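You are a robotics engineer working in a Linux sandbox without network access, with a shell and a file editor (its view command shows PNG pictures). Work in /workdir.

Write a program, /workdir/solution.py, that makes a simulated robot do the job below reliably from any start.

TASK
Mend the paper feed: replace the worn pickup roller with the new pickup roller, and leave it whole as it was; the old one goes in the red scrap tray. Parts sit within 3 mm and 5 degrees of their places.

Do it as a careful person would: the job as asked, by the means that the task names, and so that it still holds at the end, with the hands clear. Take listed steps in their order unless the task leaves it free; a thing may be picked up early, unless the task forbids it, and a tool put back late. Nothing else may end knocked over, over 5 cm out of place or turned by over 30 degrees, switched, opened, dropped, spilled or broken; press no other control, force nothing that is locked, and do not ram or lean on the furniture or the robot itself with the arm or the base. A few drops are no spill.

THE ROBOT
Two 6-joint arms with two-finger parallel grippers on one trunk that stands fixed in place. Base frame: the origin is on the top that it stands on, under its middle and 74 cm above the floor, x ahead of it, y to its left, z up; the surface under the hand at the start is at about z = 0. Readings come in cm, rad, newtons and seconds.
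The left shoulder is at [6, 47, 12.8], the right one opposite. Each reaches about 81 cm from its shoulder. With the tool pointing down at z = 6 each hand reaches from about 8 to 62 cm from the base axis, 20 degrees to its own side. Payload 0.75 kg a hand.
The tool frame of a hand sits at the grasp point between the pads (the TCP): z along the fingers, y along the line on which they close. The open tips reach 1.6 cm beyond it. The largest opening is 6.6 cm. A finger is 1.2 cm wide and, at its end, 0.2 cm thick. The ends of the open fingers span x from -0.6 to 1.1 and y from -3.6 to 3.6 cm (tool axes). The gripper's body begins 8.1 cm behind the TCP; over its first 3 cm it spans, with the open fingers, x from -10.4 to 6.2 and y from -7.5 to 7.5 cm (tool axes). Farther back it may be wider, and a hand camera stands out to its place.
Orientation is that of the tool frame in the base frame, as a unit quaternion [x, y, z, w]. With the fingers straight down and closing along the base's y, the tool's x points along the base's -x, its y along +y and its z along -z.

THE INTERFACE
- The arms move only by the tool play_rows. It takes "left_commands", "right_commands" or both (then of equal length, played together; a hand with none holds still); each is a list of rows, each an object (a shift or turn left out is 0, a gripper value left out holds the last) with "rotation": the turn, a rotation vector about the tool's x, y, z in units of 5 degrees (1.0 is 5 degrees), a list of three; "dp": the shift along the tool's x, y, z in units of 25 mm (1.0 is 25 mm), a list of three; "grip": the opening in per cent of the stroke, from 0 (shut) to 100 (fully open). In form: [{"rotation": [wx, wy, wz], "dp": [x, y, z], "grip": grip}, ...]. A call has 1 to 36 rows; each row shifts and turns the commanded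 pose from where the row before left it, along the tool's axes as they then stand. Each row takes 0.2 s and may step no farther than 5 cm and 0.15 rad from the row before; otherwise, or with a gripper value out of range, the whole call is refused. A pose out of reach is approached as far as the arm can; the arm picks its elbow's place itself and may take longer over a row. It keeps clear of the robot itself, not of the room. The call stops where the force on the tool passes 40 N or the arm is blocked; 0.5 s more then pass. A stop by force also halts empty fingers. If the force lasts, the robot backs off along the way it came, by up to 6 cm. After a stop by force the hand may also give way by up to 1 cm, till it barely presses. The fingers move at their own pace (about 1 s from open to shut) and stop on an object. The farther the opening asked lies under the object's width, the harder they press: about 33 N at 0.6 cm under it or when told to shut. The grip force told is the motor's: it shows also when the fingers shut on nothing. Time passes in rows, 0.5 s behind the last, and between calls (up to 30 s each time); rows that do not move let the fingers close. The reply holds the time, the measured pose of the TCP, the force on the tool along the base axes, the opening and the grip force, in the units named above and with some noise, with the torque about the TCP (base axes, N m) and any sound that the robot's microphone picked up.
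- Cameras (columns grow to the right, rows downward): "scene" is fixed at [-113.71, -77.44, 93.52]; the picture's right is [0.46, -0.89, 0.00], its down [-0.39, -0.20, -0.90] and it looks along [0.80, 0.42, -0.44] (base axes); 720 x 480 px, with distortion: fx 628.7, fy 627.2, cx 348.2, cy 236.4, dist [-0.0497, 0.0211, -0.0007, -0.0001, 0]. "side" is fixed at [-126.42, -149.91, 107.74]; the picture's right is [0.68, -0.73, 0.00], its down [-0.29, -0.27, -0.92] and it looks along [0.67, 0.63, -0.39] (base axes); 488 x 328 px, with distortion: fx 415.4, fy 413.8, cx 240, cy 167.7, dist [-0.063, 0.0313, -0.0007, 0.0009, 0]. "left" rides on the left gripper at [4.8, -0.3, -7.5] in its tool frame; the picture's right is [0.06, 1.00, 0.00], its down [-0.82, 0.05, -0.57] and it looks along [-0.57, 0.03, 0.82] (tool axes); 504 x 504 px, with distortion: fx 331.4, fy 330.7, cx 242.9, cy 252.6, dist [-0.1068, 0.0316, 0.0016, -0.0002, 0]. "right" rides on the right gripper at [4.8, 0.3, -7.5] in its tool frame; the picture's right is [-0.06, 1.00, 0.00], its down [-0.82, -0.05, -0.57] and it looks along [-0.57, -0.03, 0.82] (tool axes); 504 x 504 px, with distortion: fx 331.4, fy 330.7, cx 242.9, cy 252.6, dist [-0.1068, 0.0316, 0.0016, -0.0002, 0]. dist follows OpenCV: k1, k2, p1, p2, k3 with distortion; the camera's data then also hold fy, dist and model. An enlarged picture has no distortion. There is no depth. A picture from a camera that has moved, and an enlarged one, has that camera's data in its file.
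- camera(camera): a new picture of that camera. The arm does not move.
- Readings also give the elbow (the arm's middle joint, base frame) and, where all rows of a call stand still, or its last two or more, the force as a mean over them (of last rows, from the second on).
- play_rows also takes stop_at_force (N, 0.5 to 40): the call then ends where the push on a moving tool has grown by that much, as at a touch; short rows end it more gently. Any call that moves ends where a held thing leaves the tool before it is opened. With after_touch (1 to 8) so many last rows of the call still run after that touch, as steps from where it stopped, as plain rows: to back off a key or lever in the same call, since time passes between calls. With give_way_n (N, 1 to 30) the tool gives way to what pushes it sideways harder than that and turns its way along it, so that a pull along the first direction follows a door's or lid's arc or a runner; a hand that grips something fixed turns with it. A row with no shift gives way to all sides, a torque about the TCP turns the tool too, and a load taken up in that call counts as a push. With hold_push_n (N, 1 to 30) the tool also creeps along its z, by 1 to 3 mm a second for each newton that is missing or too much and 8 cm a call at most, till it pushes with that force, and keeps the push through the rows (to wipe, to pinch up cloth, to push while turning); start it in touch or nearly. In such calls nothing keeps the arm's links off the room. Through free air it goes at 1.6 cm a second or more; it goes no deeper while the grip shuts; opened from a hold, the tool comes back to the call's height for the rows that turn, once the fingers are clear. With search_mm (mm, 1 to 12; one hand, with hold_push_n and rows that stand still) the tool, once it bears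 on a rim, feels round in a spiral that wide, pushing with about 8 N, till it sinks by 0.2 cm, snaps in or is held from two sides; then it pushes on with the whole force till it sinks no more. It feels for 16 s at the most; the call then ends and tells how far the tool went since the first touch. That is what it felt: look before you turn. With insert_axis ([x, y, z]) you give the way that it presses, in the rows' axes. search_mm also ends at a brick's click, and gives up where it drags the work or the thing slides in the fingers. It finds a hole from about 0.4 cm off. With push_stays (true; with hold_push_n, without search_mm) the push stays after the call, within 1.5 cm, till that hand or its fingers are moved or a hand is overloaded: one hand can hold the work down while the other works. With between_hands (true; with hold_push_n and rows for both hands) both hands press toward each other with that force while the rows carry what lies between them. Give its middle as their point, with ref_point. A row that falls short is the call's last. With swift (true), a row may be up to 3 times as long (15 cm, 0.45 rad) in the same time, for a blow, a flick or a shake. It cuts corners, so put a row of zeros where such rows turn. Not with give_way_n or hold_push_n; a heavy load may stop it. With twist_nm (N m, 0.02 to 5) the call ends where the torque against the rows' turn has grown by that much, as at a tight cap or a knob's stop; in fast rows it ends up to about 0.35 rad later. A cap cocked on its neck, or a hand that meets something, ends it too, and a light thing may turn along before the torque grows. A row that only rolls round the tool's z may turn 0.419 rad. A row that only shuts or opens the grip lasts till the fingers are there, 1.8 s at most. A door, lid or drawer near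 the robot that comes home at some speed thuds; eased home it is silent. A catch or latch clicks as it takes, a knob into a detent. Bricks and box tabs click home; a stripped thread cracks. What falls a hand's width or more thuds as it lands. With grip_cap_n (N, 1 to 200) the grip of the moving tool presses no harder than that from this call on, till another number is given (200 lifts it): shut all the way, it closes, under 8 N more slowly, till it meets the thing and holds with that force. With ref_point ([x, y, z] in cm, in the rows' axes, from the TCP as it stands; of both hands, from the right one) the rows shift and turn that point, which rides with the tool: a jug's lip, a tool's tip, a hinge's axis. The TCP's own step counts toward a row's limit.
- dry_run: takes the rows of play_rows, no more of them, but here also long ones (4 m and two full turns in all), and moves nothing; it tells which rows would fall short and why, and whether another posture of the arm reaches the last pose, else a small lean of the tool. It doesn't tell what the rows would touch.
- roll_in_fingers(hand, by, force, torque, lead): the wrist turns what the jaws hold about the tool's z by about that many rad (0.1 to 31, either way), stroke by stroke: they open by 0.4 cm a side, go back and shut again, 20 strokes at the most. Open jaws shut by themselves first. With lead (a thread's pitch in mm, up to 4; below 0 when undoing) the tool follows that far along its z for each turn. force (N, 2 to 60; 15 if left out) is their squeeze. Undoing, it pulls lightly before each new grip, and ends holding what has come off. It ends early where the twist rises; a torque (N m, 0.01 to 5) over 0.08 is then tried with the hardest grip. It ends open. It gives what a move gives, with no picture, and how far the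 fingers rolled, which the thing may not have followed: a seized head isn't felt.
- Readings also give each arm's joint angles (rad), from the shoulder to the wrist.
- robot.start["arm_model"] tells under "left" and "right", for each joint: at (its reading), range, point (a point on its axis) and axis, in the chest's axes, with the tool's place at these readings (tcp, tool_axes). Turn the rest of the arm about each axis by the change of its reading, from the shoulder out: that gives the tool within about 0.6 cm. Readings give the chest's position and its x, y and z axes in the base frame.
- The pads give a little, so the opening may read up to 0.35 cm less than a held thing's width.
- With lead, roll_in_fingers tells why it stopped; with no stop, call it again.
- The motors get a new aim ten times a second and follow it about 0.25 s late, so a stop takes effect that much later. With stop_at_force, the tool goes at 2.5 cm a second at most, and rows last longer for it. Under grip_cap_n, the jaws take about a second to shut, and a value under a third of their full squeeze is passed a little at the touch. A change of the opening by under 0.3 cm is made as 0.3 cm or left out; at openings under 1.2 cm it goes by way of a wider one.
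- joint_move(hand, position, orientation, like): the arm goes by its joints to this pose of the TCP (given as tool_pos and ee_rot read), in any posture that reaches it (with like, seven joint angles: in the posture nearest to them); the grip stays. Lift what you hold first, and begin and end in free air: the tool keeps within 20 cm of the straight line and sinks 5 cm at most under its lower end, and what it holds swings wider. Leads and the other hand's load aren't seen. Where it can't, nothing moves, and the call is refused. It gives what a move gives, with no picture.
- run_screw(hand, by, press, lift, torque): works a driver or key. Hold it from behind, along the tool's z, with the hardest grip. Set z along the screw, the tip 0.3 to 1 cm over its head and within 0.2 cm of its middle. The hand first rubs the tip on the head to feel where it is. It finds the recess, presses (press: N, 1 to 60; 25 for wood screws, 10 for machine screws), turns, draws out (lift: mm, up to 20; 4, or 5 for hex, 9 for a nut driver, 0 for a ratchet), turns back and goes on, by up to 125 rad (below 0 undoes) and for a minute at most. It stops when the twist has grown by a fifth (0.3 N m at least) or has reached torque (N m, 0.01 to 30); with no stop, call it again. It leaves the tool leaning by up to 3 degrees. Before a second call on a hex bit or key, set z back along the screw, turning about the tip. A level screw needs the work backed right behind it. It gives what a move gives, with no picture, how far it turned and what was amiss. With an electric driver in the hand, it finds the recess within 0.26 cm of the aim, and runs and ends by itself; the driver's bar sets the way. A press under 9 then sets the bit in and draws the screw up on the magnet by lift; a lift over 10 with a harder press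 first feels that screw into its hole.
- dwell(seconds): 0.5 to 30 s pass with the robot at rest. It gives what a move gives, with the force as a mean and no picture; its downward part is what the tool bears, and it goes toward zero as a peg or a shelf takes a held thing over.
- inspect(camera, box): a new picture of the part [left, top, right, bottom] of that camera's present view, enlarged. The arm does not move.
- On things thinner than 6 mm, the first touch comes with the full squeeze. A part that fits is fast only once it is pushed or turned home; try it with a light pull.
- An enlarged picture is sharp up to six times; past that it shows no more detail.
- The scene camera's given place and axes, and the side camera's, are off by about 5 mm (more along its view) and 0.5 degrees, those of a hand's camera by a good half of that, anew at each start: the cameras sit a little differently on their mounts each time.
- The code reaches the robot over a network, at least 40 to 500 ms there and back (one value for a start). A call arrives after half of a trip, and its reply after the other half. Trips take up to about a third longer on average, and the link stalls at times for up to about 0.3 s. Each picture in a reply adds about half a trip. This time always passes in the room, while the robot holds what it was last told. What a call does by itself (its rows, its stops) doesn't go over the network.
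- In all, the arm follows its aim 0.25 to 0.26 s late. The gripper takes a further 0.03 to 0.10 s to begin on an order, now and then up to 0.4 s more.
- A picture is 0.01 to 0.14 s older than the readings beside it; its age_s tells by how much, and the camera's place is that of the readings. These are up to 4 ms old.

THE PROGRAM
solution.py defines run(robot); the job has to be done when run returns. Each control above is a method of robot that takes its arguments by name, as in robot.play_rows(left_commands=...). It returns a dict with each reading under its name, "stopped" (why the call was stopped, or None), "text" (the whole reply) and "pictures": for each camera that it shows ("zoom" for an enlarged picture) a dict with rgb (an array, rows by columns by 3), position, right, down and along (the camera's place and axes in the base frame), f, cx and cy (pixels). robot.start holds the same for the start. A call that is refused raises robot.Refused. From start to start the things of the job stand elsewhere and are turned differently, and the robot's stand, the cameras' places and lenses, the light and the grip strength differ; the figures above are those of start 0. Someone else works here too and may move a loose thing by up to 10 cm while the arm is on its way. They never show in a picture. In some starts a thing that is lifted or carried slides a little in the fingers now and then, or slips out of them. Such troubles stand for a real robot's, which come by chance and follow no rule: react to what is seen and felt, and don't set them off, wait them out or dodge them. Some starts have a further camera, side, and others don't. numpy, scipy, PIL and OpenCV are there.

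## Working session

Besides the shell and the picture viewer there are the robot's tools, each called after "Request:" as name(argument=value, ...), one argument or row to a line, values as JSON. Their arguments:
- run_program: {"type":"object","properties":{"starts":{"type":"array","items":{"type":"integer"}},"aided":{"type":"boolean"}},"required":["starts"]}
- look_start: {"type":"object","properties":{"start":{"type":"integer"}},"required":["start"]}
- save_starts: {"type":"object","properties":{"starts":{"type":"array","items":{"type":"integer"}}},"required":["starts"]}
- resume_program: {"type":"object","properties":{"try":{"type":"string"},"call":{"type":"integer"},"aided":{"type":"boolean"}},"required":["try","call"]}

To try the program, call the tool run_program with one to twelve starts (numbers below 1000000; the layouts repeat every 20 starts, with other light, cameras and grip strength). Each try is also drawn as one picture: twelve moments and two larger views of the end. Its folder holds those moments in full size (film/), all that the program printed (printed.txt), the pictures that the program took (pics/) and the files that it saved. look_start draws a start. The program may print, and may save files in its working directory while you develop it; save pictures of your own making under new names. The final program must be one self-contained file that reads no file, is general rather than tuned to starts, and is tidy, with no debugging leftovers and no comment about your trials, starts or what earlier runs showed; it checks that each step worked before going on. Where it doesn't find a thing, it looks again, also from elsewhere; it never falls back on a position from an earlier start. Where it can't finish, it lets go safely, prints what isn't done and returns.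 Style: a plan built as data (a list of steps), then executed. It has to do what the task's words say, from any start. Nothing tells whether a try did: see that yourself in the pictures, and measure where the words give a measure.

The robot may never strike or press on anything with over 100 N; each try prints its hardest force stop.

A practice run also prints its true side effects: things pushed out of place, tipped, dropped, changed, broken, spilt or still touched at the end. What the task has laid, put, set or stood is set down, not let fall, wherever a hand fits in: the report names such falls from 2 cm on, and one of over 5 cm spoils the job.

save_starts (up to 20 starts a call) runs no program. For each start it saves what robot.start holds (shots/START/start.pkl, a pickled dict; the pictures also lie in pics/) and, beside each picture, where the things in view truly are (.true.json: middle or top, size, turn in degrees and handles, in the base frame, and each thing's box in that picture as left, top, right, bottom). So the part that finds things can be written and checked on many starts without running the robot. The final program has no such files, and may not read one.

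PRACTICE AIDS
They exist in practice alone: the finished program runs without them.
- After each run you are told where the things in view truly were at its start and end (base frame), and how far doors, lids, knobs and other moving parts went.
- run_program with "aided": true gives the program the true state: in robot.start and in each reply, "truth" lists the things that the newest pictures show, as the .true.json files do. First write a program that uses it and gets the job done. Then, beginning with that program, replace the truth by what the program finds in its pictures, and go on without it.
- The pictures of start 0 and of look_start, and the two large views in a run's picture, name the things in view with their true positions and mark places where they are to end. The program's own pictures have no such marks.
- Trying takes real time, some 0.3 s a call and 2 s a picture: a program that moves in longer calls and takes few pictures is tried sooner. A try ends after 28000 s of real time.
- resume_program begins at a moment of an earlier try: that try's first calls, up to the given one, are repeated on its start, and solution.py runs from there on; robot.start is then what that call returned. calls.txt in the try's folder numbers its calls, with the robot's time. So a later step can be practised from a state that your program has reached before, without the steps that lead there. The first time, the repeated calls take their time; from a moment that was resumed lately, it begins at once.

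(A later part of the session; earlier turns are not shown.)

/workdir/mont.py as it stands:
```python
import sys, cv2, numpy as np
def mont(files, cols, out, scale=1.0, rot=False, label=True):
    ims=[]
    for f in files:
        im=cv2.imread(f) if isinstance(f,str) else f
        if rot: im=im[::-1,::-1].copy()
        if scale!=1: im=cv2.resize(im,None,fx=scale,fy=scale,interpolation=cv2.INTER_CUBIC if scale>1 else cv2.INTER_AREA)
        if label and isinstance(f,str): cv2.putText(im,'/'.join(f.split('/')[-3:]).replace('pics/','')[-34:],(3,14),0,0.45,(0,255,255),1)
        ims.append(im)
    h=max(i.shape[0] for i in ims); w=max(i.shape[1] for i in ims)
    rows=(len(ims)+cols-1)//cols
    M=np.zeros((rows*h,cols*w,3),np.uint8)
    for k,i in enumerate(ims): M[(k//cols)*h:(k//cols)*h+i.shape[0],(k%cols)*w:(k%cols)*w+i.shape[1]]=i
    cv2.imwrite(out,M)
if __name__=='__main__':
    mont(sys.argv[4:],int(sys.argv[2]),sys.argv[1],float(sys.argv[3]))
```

View /workdir/v/a.png

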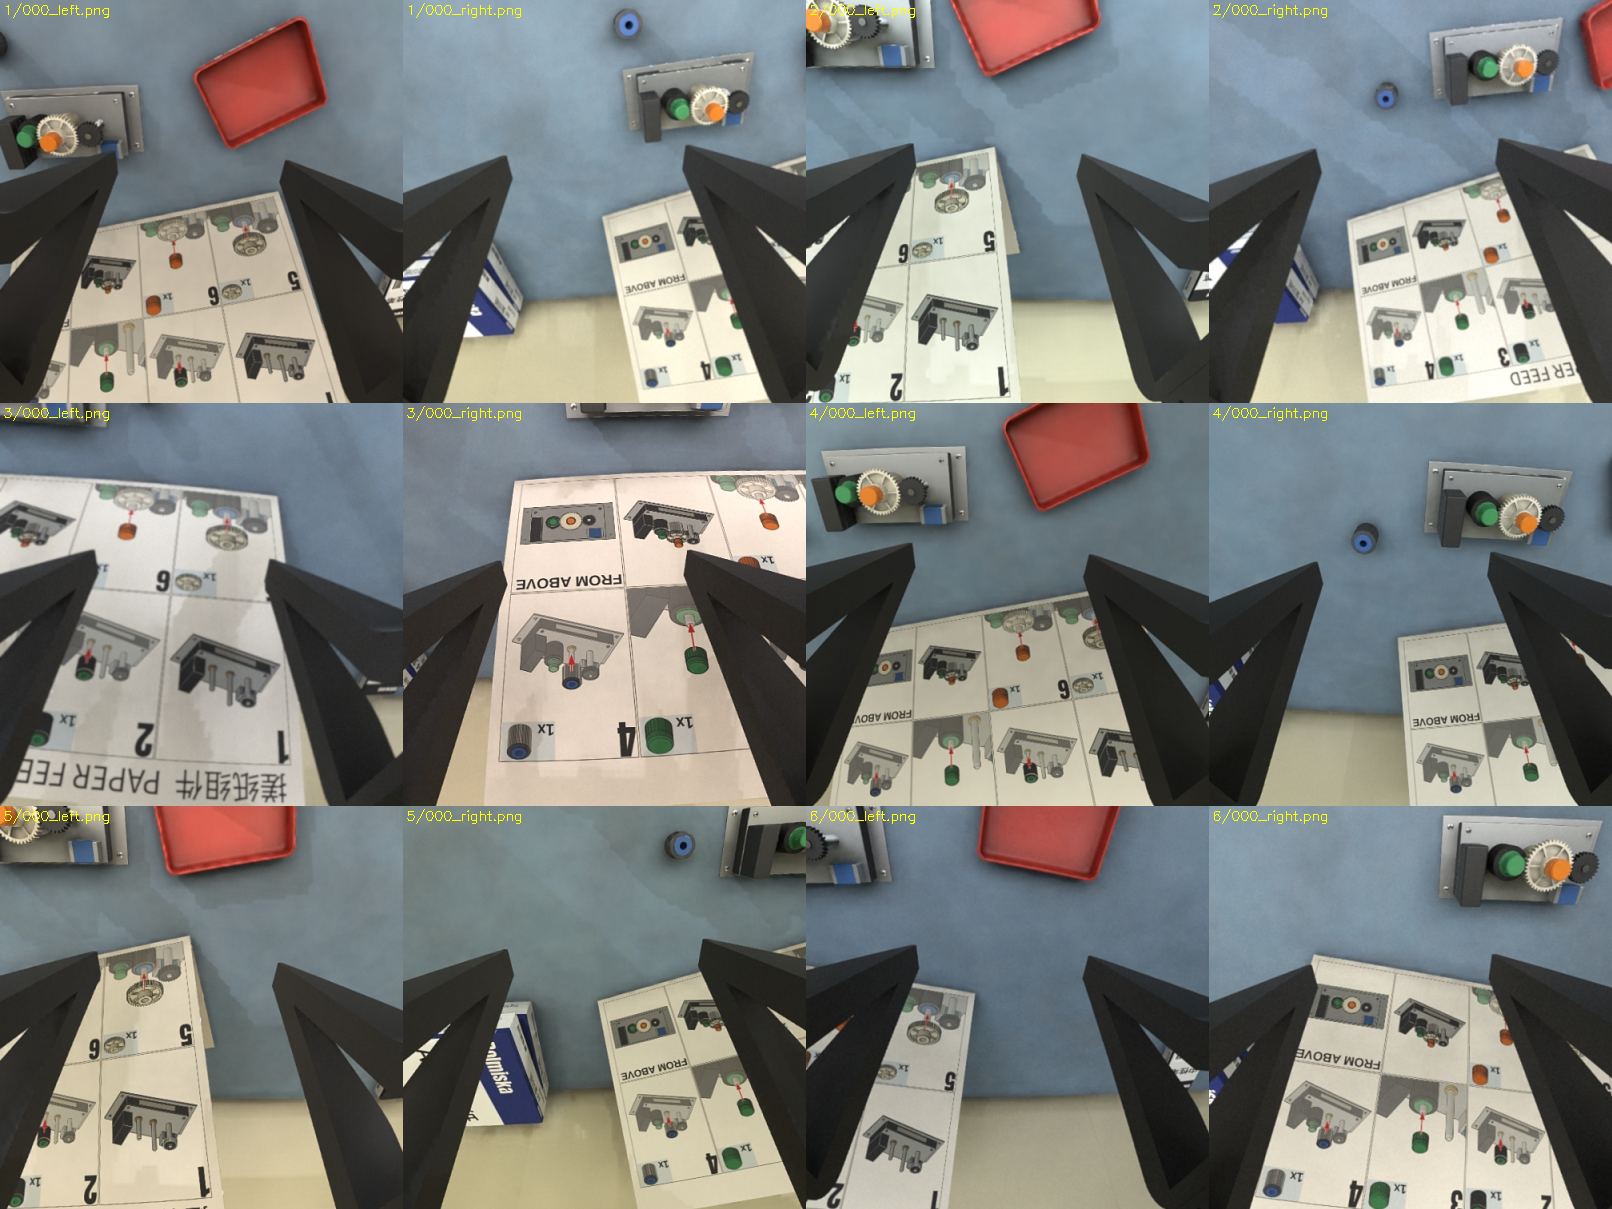

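View /workdir/v/b.png

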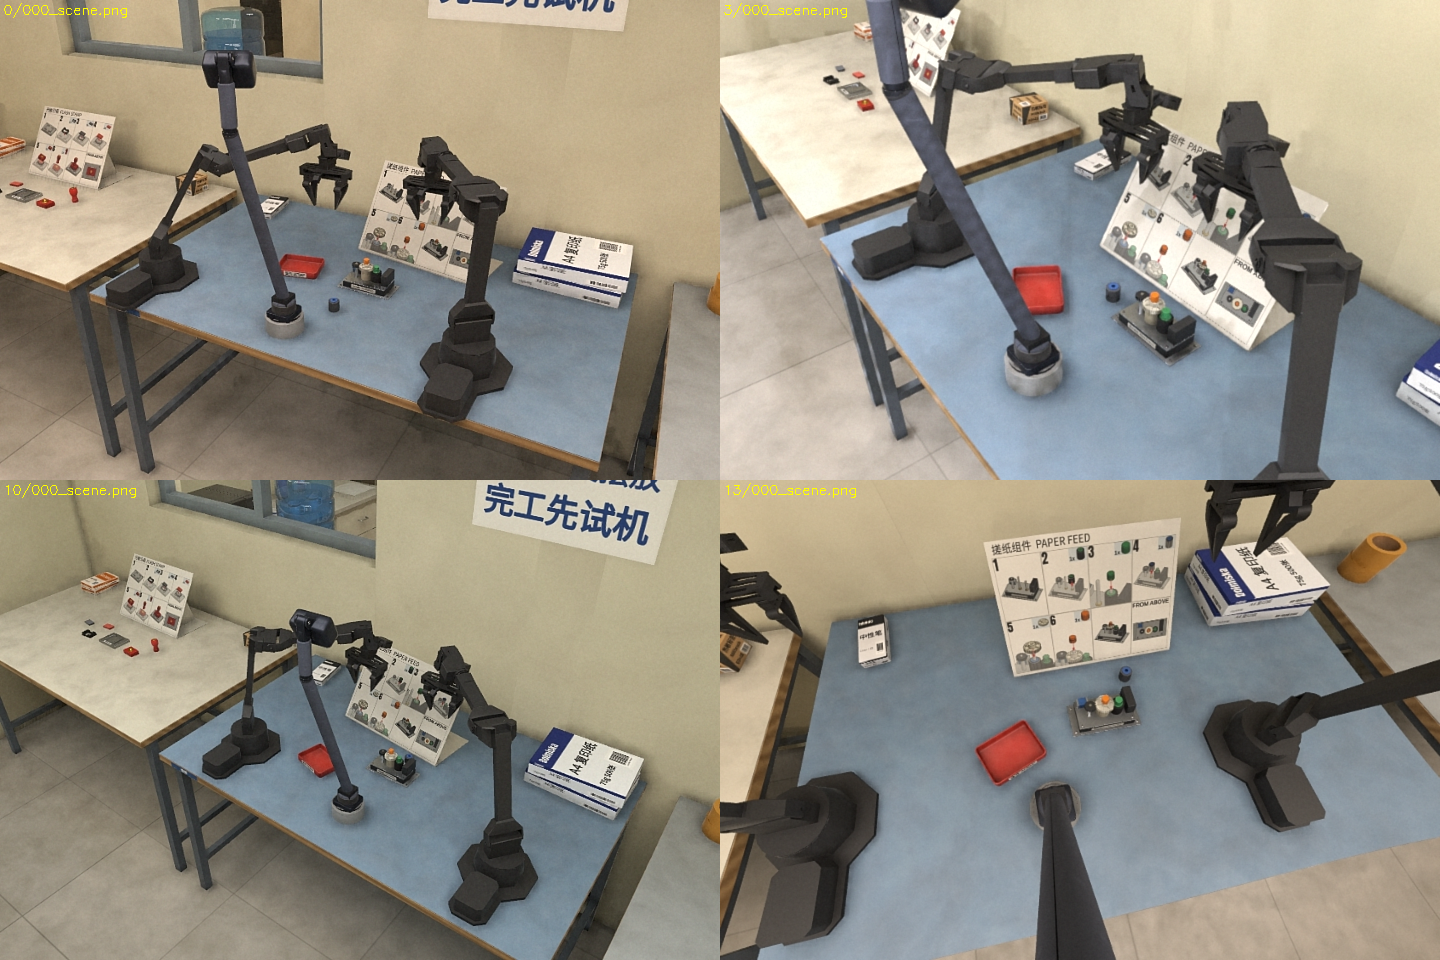

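```bash
cd /workdir; cat > lib0.py <<'EOF'
import numpy as np, cv2, pickle, time
from scipy.spatial.transform import Rotation as Rot
DOWN=np.array([[-1.,0,0],[0,1,0],[0,0,-1]])
def Rz(d): return Rot.from_euler('z',d,degrees=True).as_matrix()
def Ry(d): return Rot.from_euler('y',d,degrees=True).as_matrix()
def Rx(d): return Rot.from_euler('x',d,degrees=True).as_matrix()
class Arm:
    def __init__(s,robot,hand):
        s.r=robot; s.h=hand; s.take(robot.start); s.cp=s.p.copy(); s.cR=s.R.copy()
    def take(s,rep):
        s.rep=rep
        s.p=np.array(rep[s.h+'_tool_pos'],float); s.R=Rot.from_quat(rep[s.h+'_ee_rot']).as_matrix()
        s.f=np.array(rep[s.h+'_force'],float); s.w=rep[s.h+'_grip_width']
        return rep
    def rows(s,p,R,step=2.0,astep=0.12,grip=None):
        p=np.array(p,float)
        rv=Rot.from_matrix(s.cR.T@R).as_rotvec()
        n=max(1,int(np.ceil(max(np.linalg.norm(p-s.cp)/step,np.linalg.norm(rv)/astep))))
        out=[]; d=(p-s.cp)/n; Rc=s.cR.copy()
        for i in range(n):
            row={'dp':list(Rc.T@d/2.5),'rotation':list(np.degrees(rv/n)/5)}
            if grip is not None: row['grip']=grip
            out.append(row); Rc=Rc@Rot.from_rotvec(rv/n).as_matrix()
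        s.cp=p; s.cR=R.copy()
        return out
    def play(s,rows,**kw):
        for i in range(0,len(rows),36):
            rep=s.take(s.r.play_rows(**{s.h+'_commands':rows[i:i+36]},**kw))
        return rep
    def go(s,p,R,step=2.0,grip=None,**kw):
        rep=s.play(s.rows(p,R,step,grip=grip),**kw)
        s.log('go')
        return rep
    def log(s,tag):
        print(tag,'t',s.rep['time'],'cmd',s.cp.round(2),'err',(s.p-s.cp).round(2),'rot',np.degrees(Rot.from_matrix(s.R@s.cR.T).as_rotvec()).round(2),'F',s.f,'w',s.w,'stop',s.rep['stopped'],list(s.rep['pictures']))
def truth(rep,name):
    for t in rep['truth'] if isinstance(rep['truth'],list) else rep['truth']['things']:
        if t['name']==name: return t
EOF
cat > ex1.py <<'EOF'
def run(robot):
    print(robot.start['truth'])
    print([m for m in dir(robot) if not m.startswith('_')])
    robot.inspect(camera='scene',box=[255,30,475,200])
    robot.inspect(camera='scene',box=[335,170,435,270])
    a=Arm(robot,'right')
    c=np.array(truth(robot.start,'feed gear')['centre'])
    rep=a.go([c[0]+0,c[1],22],DOWN)
    print(rep['text']); print(rep.keys())
    rep=robot.camera(camera='right'); print(rep['text']); print(rep.keys())
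    a.go([c[0],c[1],14],DOWN)
    robot.camera(camera='right')
    rep=robot.inspect(camera='right',box=[120,0,380,260]); print(rep['text'],{k:v for k,v in rep['pictures']['zoom'].items() if k!='rgb'})
    a.go([c[0],c[1],14],DOWN,grip=0)
    a.go([c[0],c[1],14],DOWN,grip=0)
    robot.camera(camera='right')
    a.go([c[0],c[1],14],Rz(90)@DOWN,grip=100)
    robot.camera(camera='right')
    robot.inspect(camera='right',box=[120,0,380,260])
    a.go([c[0]+4,c[1]-4,14],Rz(135)@Ry(-20)@DOWN,grip=100)
    robot.camera(camera='right')
    robot.inspect(camera='right',box=[120,0,380,260])
    a.go([c[0]+4,c[1]-4,16],Rz(90)@DOWN,grip=100)
    a.go([c[0]-3,c[1]-3,12],Rz(30)@Ry(-25)@DOWN,grip=100)
    robot.camera(camera='right')
    robot.inspect(camera='right',box=[120,0,380,260])
EOF
cat lib0.py ex1.py > solution.py
```

```text
(no output)
```

Request:
run_program(
  starts=[13],
  aided=true,
)

```text
start 13: the program ran to its end; ended at 24 s after 20 calls; force stops 0; side effects: none; picture: runs/002_start13/film.png
truly, at the start (base frame, cm): brake roller middle [19.0, -17.6, 4.4], turned -90.0 degrees; new pickup roller middle [28.6, -22.9, 1.7], turned 37.0 degrees; feed gear middle [19.0, -14.4, 6.9], turned -90.0 degrees; green shaft clip middle [19.0, -17.6, 6.9], turned -90.0 degrees; orange shaft clip middle [19.0, -14.4, 8.5], turned -90.0 degrees; worn pickup roller middle [19.0, -14.4, 4.4], turned -90.0 degrees; red scrap tray top [13.8, 7.6, 0.4], turned -66.0 degrees; box of gel pens middle [53.0, 41.0, 1.3], turned -82.0 degrees; leaflet middle [44.1, -16.1, 13.3], turned -89.0 degrees; box of label rolls middle [55.0, 80.0, 3.1], turned -97.0 degrees
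truly, at the end (base frame, cm): brake roller middle [19.0, -17.6, 4.4], turned -90.0 degrees; new pickup roller middle [28.6, -22.9, 1.7], turned 37.0 degrees; feed gear middle [19.0, -14.4, 6.9], turned -90.0 degrees; green shaft clip middle [19.0, -17.6, 6.9], turned -90.0 degrees; orange shaft clip middle [19.0, -14.4, 8.5], turned -90.0 degrees; worn pickup roller middle [19.0, -14.4, 4.4], turned -90.0 degrees; red scrap tray top [13.8, 7.6, 0.4], turned -66.0 degrees; box of gel pens middle [53.0, 41.0, 1.3], turned -82.0 degrees; leaflet middle [44.1, -16.1, 13.3], turned -89.0 degrees; scrap tray middle [13.8, 7.6, 1.2], turned -66.0 degrees; box of label rolls middle [55.0, 80.0, 3.1], turned -97.0 degrees
1 cmd [ 19.  -14.4  22. ] err [ 0.1  -0.16  0.19] rot [-0.23 -0.23 -0.11] F [0.1 0.5 1.4] w 6.6 stop None []
time: 4.1
left_tool_pos: [39.52, 47.09, 20.26]
left_ee_rot: [-0.001, 1.0, -0.001, -0.008]
left_force: [0.8, -0.3, 0.7]
left_ft_torque: [0.03, 0.06, -0.02]
left_grip_width: 6.6
left_grip_force: 0.0
left_joint angles: [-0.003, -0.066, 0.0, 1.733, 0.002, 1.491, -0.002]
left_elbow: [10.0, 47.0, 43.11]
right_tool_pos: [19.1, -14.56, 22.19]
right_ee_rot: [0.001, 1.0, -0.002, 0.002]
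right_force: [0.1, 0.5, 1.4]
right_ft_torque: [-0.15, 0.09, 0.01]
right_grip_width: 6.6
right_grip_force: 0.0
right_joint angles: [1.189, -0.03, 0.0, 1.627, -0.003, 1.546, 1.19]
right_elbow: [7.9, -42.29, 43.0]
right joints allow a turn about the tool's z of: [1.745, -4.189]
chest position: [0.01, 0.0, 12.8]
chest axes: [[1.0, 0.0, 0.0], [0.0, 1.0, 0.0], [0.0, 0.0, 1.0]]
head pan, tilt: [-0.195, 1.124]
dict_keys(['stopped', 'text', 'time', 'left_tool_pos', 'left_ee_rot', 'left_force', 'left_ft_torque', 'left_grip_width', 'left_grip_force', 'left_joint angles', 'left_elbow', 'right_tool_pos', 'right_ee_rot', 'right_force', 'right_ft_torque', 'right_grip_width', 'right_grip_force', 'right_joint angles', 'right_elbow', "right joints allow a turn about the tool's z of", 'chest position', 'chest axes', 'head pan, tilt', 'truth', 'pictures'])
taken
dict_keys(['stopped', 'text', 'taken', 'truth', 'pictures'])
go t 6.1 cmd [ 19.  -14.4  14. ] err [0.12 0.03 0.31] rot [ 0.34 -0.46 -0.23] F [ 1.4 -0.3  3.2] w 6.6 stop None []
1.79 times; it has an f, cx and cy of its own {'position': array([ 14.3 , -14.08,  21.65]), 'right': array([0.0615, 0.9981, 0.0069]), 'down': array([ 0.8114, -0.054 ,  0.582 ]), 'along': array([ 0.5813, -0.0302, -0.8132]), 'f': 594.8, 'cx': 237.6, 'cy': 490.6, 'age_s': 0.044}
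go t 8.8 cmd [ 19.  -14.4  14. ] err [0.1  0.   0.09] rot [ 0.   -0.34 -0.23] F [0.4 0.  1.4] w 0.0 stop None []
go t 9.8 cmd [ 19.  -14.4  14. ] err [0.1  0.   0.08] rot [ 0.   -0.34 -0.23] F [0.1 0.  0.6] w 0.0 stop None []
go t 13.8 cmd [ 19.  -14.4  14. ] err [ 0.08 -0.05  0.06] rot [-0.16 -0.32 -0.08] F [-1.  -2.  -0.9] w 6.6 stop None []
go t 17.0 cmd [ 23.  -18.4  14. ] err [0.18 0.12 0.06] rot [-0.03 -0.53 -0.07] F [-0.8  1.  -0.2] w 6.6 stop None []
go t 20.4 cmd [ 23.  -18.4  16. ] err [-0.01 -0.2  -0.11] rot [ 0.08 -0.08  0.  ] F [-3.  -5.3 -3.2] w 6.6 stop None []
go t 23.2 cmd [ 16.  -17.4  12. ] err [ 0.12  0.05 -0.11] rot [-0.39 -0.33 -0.07] F [-0.2  4.9  1.4] w 6.6 stop None []
```

```bash
cd /workdir; ls -R runs/002_start13 | head -80; head -c 2500 runs/002_start13/printed.txt; cat runs/002_start13/calls.txt | cut -c1-200
```

```text
runs/002_start13:
calls.txt
film
film.png
pics
printed.txt
solution.py

runs/002_start13/film:
00_0s.png
01_0s.png
02_6s.png
03_6s.png
04_6s.png
05_14s.png
06_14s.png
07_20s.png
08_20s.png
09_20s.png
10_24s.png
11_24s.png

runs/002_start13/pics:
000_left.json
000_left.png
000_right.json
000_right.png
000_scene.json
000_scene.png
000_side.json
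000_side.png
001_zoom.json
001_zoom.png
002_zoom.json
002_zoom.png
004_right.json
004_right.png
007_right.json
007_right.png
008_zoom.json
008_zoom.png
011_right.json
011_right.png
014_right.json
014_right.png
015_zoom.json
015_zoom.png
017_right.json
017_right.png
018_zoom.json
018_zoom.png
022_right.json
022_right.png
023_zoom.json
023_zoom.png
[{'name': 'brake roller', 'centre': [19.0, -17.6, 4.4], 'size': [3.0, 3.0, 3.4], 'yaw': -90.0, 'tilt': 0, 'foot_top_z': [2.7, 6.1]}, {'name': 'new pickup roller', 'centre': [28.6, -22.9, 1.7], 'size': [2.9, 2.9, 3.4], 'yaw': 37.0, 'tilt': 0, 'foot_top_z': [0.0, 3.4]}, {'name': 'feed gear', 'centre': [19.0, -14.4, 6.9], 'size': [3.9, 3.9, 1.6], 'yaw': -90.0, 'tilt': 0, 'foot_top_z': [6.1, 7.7]}, {'name': 'green shaft clip', 'centre': [19.0, -17.6, 6.9], 'size': [1.6, 1.6, 1.4], 'yaw': -90.0, 'tilt': 0, 'foot_top_z': [6.2, 7.6]}, {'name': 'orange shaft clip', 'centre': [19.0, -14.4, 8.5], 'size': [1.6, 1.6, 1.4], 'yaw': -90.0, 'tilt': 0, 'foot_top_z': [7.8, 9.2]}, {'name': 'worn pickup roller', 'centre': [19.0, -14.4, 4.4], 'size': [3.0, 3.0, 3.4], 'yaw': -90.0, 'tilt': 0, 'foot_top_z': [2.7, 6.1]}, {'name': 'red scrap tray', 'top': [13.8, 7.6, 0.4], 'size': [12.0, 9.0], 'yaw': -66.0}, {'name': 'box of gel pens', 'centre': [53.0, 41.0, 1.3], 'size': [7.0, 15.5, 2.6], 'yaw': -82.0, 'tilt': 0, 'foot_top_z': [0.0, 2.6]}, {'name': 'leaflet', 'centre': [44.1, -16.1, 13.3], 'size': [42.0, 19.3, 26.5], 'yaw': -89.0, 'tilt': 0, 'foot_top_z': [0.0, 26.5]}, {'name': 'box of label rolls', 'centre': [55.0, 80.0, 3.1], 'size': [9.0, 9.0, 6.2], 'yaw': -97.0, 'tilt': 0, 'foot_top_z': [0.0, 6.2]}]
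['Refused', 'start']
go t 4.1 cmd [ 19.  -14.4  22. ] err [ 0.1  -0.16  0.19] rot [-0.23 -0.23 -0.11] F [0.1 0.5 1.4] w 6.6 stop None []
time: 4.1
left_tool_pos: [39.52, 47.09, 20.26]
left_ee_rot: [-0.001, 1.0, -0.001, -0.008]
left_force: [0.8, -0.3, 0.7]
left_ft_torque: [0.03, 0.06, -0.02]
left_grip_width: 6.6
left_grip_force: 0.0
left_joint angles: [-0.003, -0.066, 0.0, 1.733, 0.002, 1.491, -0.002]
left_elbow: [10.0, 47.0, 43.11]
right_tool_pos: [19.1, -14.56, 22.19]
right_ee_rot: [0.001, 1.0, -0.002, 0.002]
right_force: [0.1, 0.5, 1.4]
right_ft_torque: [-0.15, 0.09, 0.01]
right_grip_width: 6.6
right_grip_force: 0.0
right_joint angles: [1.189, -0.03, 0.0, 1.627, -0.003, 1.546, 1.19]
right_elbow: [7.9, -42.29, 43.0]
right joints allow a turn about the tool's z of: [1.745, -4.189]
chest position: [0.01, 0.0, 12.8]
chest axes: [[1.0, 0.0, 0.0], [0.0, 1.0, 0.0], [0.0, 0.0, 1.0]]
head pan, tilt: [-0.195, 1.124]
dict_keys(['stopped', 'text', 'time', 'left_tool_pos', 'left_ee_rot', 'left_force', 'left_ft_torque', 'left_grip_width', 'left_grip_force', 'left_joint angles', 'left_elbow', 'right_tool_pos', 'right_ee_rot', 'right_force', 'right_ft_torque', 'right_grip_width', 'right_grip_fo1 0.2 s inspect
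2 0.6 s inspect
3 4.1 s play_rows
4 4.4 s camera
5 6.1 s play_rows
6 6.4 s camera
7 6.8 s inspect
8 8.8 s play_rows
9 9.8 s play_rows
10 10.0 s camera
11 13.8 s play_rows
12 14.1 s camera
13 14.5 s inspect
14 17.0 s play_rows
15 17.3 s camera
16 17.7 s inspect
17 20.4 s play_rows
18 23.2 s play_rows
19 23.5 s camera
20 23.9 s inspect
```

```bash
cd /workdir; P=runs/002_start13/pics; python3 mont.py v/a.png 2 1 $P/001_zoom.png $P/002_zoom.png; python3 mont.py v/b.png 3 1 $P/{004_right,007_right,008_zoom,011_right,014_right,015_zoom,017_right,018_zoom,023_zoom}.png
```

```text
(no output)
```

View /workdir/v/a.png

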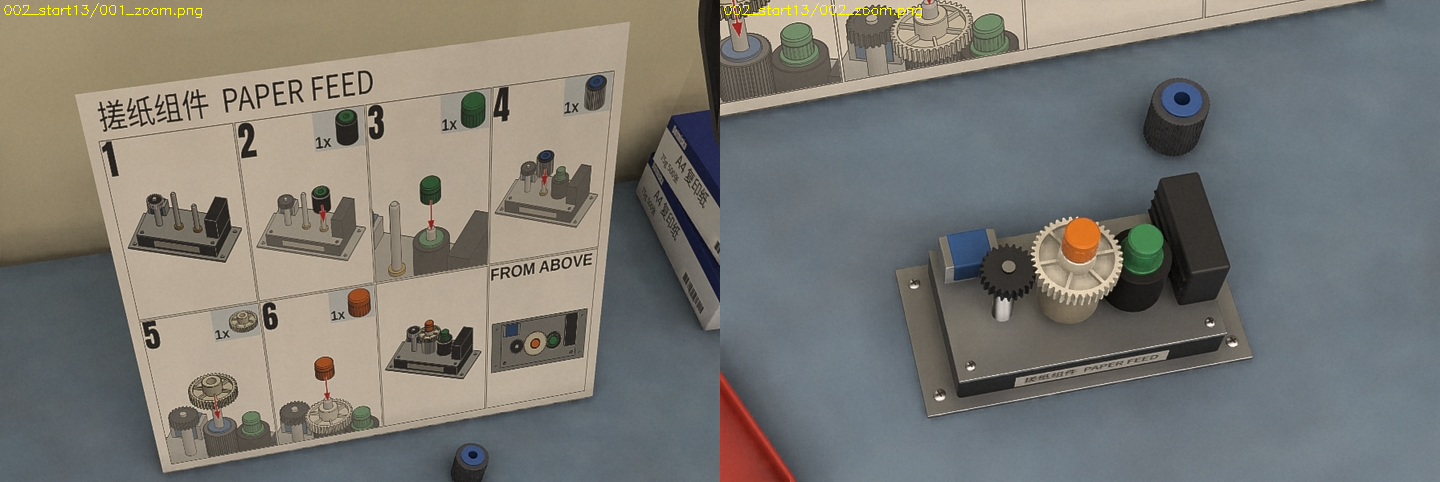

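View /workdir/v/b.png

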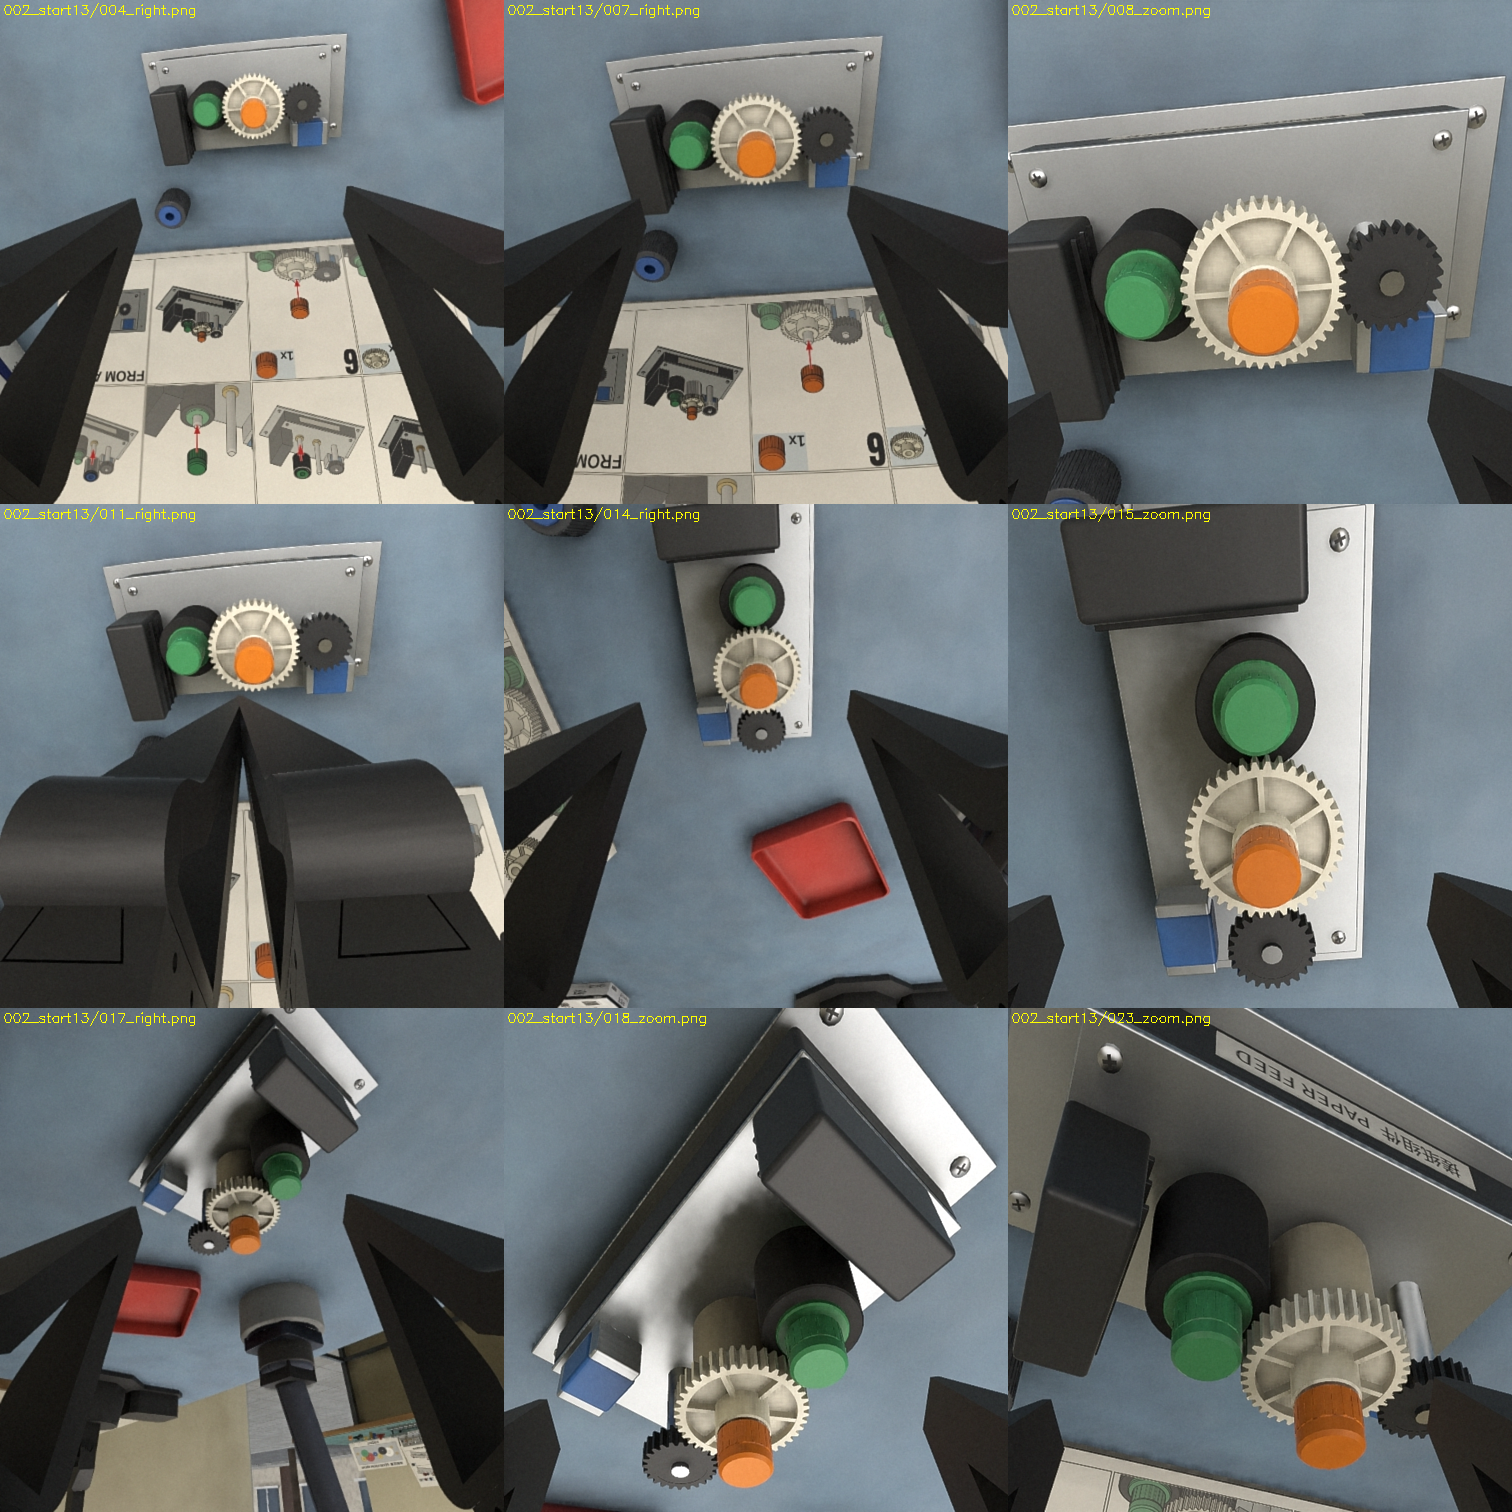

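```bash
cd /workdir; cat >> lib0.py <<'EOF'
def project(pic,P):
    d=np.atleast_2d(P)-pic['position']
    x=d@pic['right']/(d@pic['along']); y=d@pic['down']/(d@pic['along'])
    if 'dist' in pic:
        k1,k2,p1,p2,k3=pic['dist']; r2=x*x+y*y; g=1+k1*r2+k2*r2*r2
        x,y=x*g+2*p1*x*y+p2*(r2+2*x*x),y*g+p1*(r2+2*y*y)+2*p2*x*y
    return np.stack([pic['cx']+pic['f']*x,pic['cy']+pic.get('fy',pic['f'])*y],1)
LOG=[]
def snap(a,tag,box=None,cam=None):
    cam=cam or a.h
    rep=a.r.camera(camera=cam) if box is None else a.r.inspect(camera=cam,box=[int(v) for v in box])
    pic=list(rep['pictures'].values())[0]
    LOG.append(dict(tag=tag,hand=a.h,cam=cam,pic=pic,p=a.p,R=a.R,cp=a.cp,cR=a.cR,w=a.w,q=a.rep[a.h+'_joint angles'],f=a.f,truth=rep.get('truth')))
    pickle.dump(LOG,open('log.pkl','wb'))
    return pic
def zoom_on(a,tag,pic,P,half,cam=None):
    u=project(pic,P)[0]; H,W=pic['rgb'].shape[:2]
    u=np.clip(u,half,[W-half,H-half])
    return snap(a,tag,[u[0]-half,u[1]-half,u[0]+half,u[1]+half],cam)
EOF
cat > ex2.py <<'EOF'
def run(robot):
    c=np.array(truth(robot.start,'feed gear')['centre']); c[2]=0
    for h,sg in (('right',1),('left',-1)):
        a=Arm(robot,h)
        home=np.array([25,-sg*35,26.])
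        a.go(home,DOWN)
    for h,sg in (('right',1),('left',-1)):
        a=Arm(robot,h)
        home=a.p.copy()
        for (d,yaw,tilt) in [((0,0,22),0,0),((0,0,14),0,0),((0,0,14),45,0),((0,0,20),90,0),((0,0,16),90,0),((0,0,12),90,0),((0,-3,14),90,0),((0,3,14),90,0),((3,0,14),90,0),((-3,0,14),90,0),((0,0,14),90,0),((0,-3,14),90,-20),((2,-2,14),135,-20),((-3,-2,14),30,-25),((-3,0,14),0,-30)]:
            d=np.array(d)*[1,sg,1]
            a.go(c+d,Rz(sg*yaw)@Ry(tilt)@DOWN)
            a.go(c+d,a.cR)
            pic=snap(a,'full')
            zoom_on(a,'zoom',pic,c+[0,0,4],150)
        a.go(a.p+[0,0,10],DOWN)
        a.go(home,DOWN)
    zoom_on(a,'scene',robot.start['pictures']['scene'],c+[0,0,4],45,'scene')
EOF
cat lib0.py ex2.py > solution.py
```

```text
(no output)
```

Request:
run_program(
  starts=[14],
  aided=true,
)

```text
start 14: the program ran to its end; ended at 107 s after 127 calls; force stops 0; side effects: none; picture: runs/003_start14/film.png
truly, at the start (base frame, cm): brake roller middle [29.0, -2.6, 4.4], turned -90.0 degrees; new pickup roller middle [15.5, -14.4, 1.7], turned 112.0 degrees; feed gear middle [29.0, 0.6, 6.9], turned -90.0 degrees; green shaft clip middle [29.0, -2.6, 6.9], turned -90.0 degrees; orange shaft clip middle [29.0, 0.6, 8.5], turned -90.0 degrees; worn pickup roller middle [29.0, 0.6, 4.4], turned -90.0 degrees; red scrap tray top [15.2, 0.2, 0.4], turned 113.0 degrees; scrap tray middle [15.2, 0.2, 1.2], turned 113.0 degrees; leaflet middle [57.7, 14.0, 13.3], turned -102.0 degrees
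truly, at the end (base frame, cm): brake roller middle [29.0, -2.6, 4.4], turned -90.0 degrees; new pickup roller middle [15.5, -14.4, 1.7], turned 112.0 degrees; feed gear middle [29.0, 0.6, 6.9], turned -90.0 degrees; green shaft clip middle [29.0, -2.6, 6.9], turned -90.0 degrees; orange shaft clip middle [29.0, 0.6, 8.5], turned -90.0 degrees; worn pickup roller middle [29.0, 0.6, 4.4], turned -90.0 degrees; red scrap tray top [15.2, 0.2, 0.4], turned 113.0 degrees; leaflet middle [57.7, 14.0, 13.3], turned -102.0 degrees; ream of copy paper middle [60.8, -52.3, 7.5], turned 2.0 degrees; scrap tray middle [15.2, 0.2, 1.2], turned 113.0 degrees
0.6 -0.6  2.9] w 6.6 stop None []
go t 73.2 cmd [29.   0.6 12. ] err [-1.85 24.9  -1.24] rot [-1.3  -0.65  0.4 ] F [ 0.7 -1.7  2.7] w 6.6 stop None []
go t 75.0 cmd [29.   3.6 14. ] err [-1.87 24.72 -1.7 ] rot [-0.89 -0.41  0.32] F [ 4.6 -4.4  0.6] w 6.6 stop None []
go t 75.8 cmd [29.   3.6 14. ] err [-1.91 24.75 -1.68] rot [-0.97 -0.32  0.32] F [ 4.5 -4.6  0.9] w 6.6 stop None []
go t 77.6 cmd [29.  -2.4 14. ] err [-2.07 25.27 -1.7 ] rot [-1.21 -0.57  0.4 ] F [-3.5  3.1 -1.9] w 6.6 stop None []
go t 78.4 cmd [29.  -2.4 14. ] err [-2.04 25.24 -1.71] rot [-1.21 -0.57  0.4 ] F [-3.1  3.3 -2.2] w 6.6 stop None []
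go t 80.2 cmd [32.   0.6 14. ] err [-2.24 25.05 -1.64] rot [-1.13 -0.49  0.32] F [-4.2  2.2 -1.8] w 6.6 stop None []
go t 81.0 cmd [32.   0.6 14. ] err [-2.23 25.04 -1.62] rot [-1.13 -0.49  0.32] F [-4.4  3.  -1.7] w 6.6 stop None []
go t 82.8 cmd [26.   0.6 14. ] err [-1.83 24.76 -1.63] rot [-0.97 -0.32  0.32] F [ 4.  -4.7  1. ] w 6.6 stop None []
go t 83.7 cmd [26.   0.6 14. ] err [-1.85 24.79 -1.65] rot [-0.97 -0.32  0.32] F [ 3.7 -4.2  1.2] w 6.6 stop None []
go t 85.3 cmd [29.   0.6 14. ] err [-2.2  25.03 -1.52] rot [-1.22 -0.57  0.32] F [-3.5  2.5 -2.1] w 6.6 stop None []
go t 86.1 cmd [29.   0.6 14. ] err [-2.17 25.01 -1.5 ] rot [-1.22 -0.57  0.32] F [-3.4  3.3 -1.2] w 6.6 stop None []
go t 87.9 cmd [29.   3.6 14. ] err [-1.8  24.8  -1.66] rot [-0.78 -0.25 -0.04] F [ 4.9 -2.  -0.1] w 6.6 stop None []
go t 88.8 cmd [29.   3.6 14. ] err [-1.85 24.78 -1.68] rot [-1.02 -0.15  0.11] F [ 6.  -2.9  1.7] w 6.6 stop None []
go t 91.4 cmd [31.   2.6 14. ] err [-2.11 25.   -1.67] rot [-1.52 -0.35  0.96] F [-3.6  2.6 -1.5] w 6.6 stop None []
go t 92.2 cmd [31.   2.6 14. ] err [-2.09 24.99 -1.66] rot [-1.52 -0.35  0.96] F [-3.7  2.7 -1.9] w 6.6 stop None []
go t 96.6 cmd [26.   2.6 14. ] err [-1.79 24.78 -1.56] rot [-1.53 -0.65  0.62] F [ 4.  -4.4  0.1] w 6.6 stop None []
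go t 97.4 cmd [26.   2.6 14. ] err [-1.8  24.83 -1.59] rot [-1.29 -0.83  0.46] F [ 4.3 -3.   0.9] w 6.6 stop None []
go t 99.7 cmd [26.   0.6 14. ] err [-2.02 25.2  -1.81] rot [-0.95 -0.49  0.46] F [-1.   4.8 -2.9] w 6.6 stop None []
go t 100.5 cmd [26.   0.6 14. ] err [-2.   25.17 -1.79] rot [-0.95 -0.49  0.46] F [-0.7  3.3 -1.5] w 6.6 stop None []
go t 104.5 cmd [24.   25.77 22.21] err [-2.39 24.81 -2.56] rot [-1.95 -0.57  0.34] F [-2.2 -0.9 -3.3] w 6.6 stop None []
go t 107.0 cmd [27.1   9.89 27.81] err [-2.38 25.43 -1.95] rot [-1.38 -0.46  0.34] F [-2.8  2.2 -3.8] w 6.6 stop None []
```

```bash
cd /workdir; python3 - <<'EOF'
s=open('ex2.py').read()
s=s.replace("""    for h,sg in (('right',1),('left',-1)):
        a=Arm(robot,h)
        home=np""","""    arms={h:Arm(robot,h) for h in ('left','right')}
    for h,sg in (('right',1),('left',-1)):
        a=arms[h]
        home=np""").replace("""        a=Arm(robot,h)
        home=a.p.copy()""","""        a=arms[h]
        home=a.cp.copy()""").replace("a.go(a.p+[0,0,10],DOWN)","a.go(a.cp+[0,0,10],DOWN)")
open('ex2.py','w').write(s)
EOF
cat lib0.py ex2.py > solution.py
```

```text
(no output)
```

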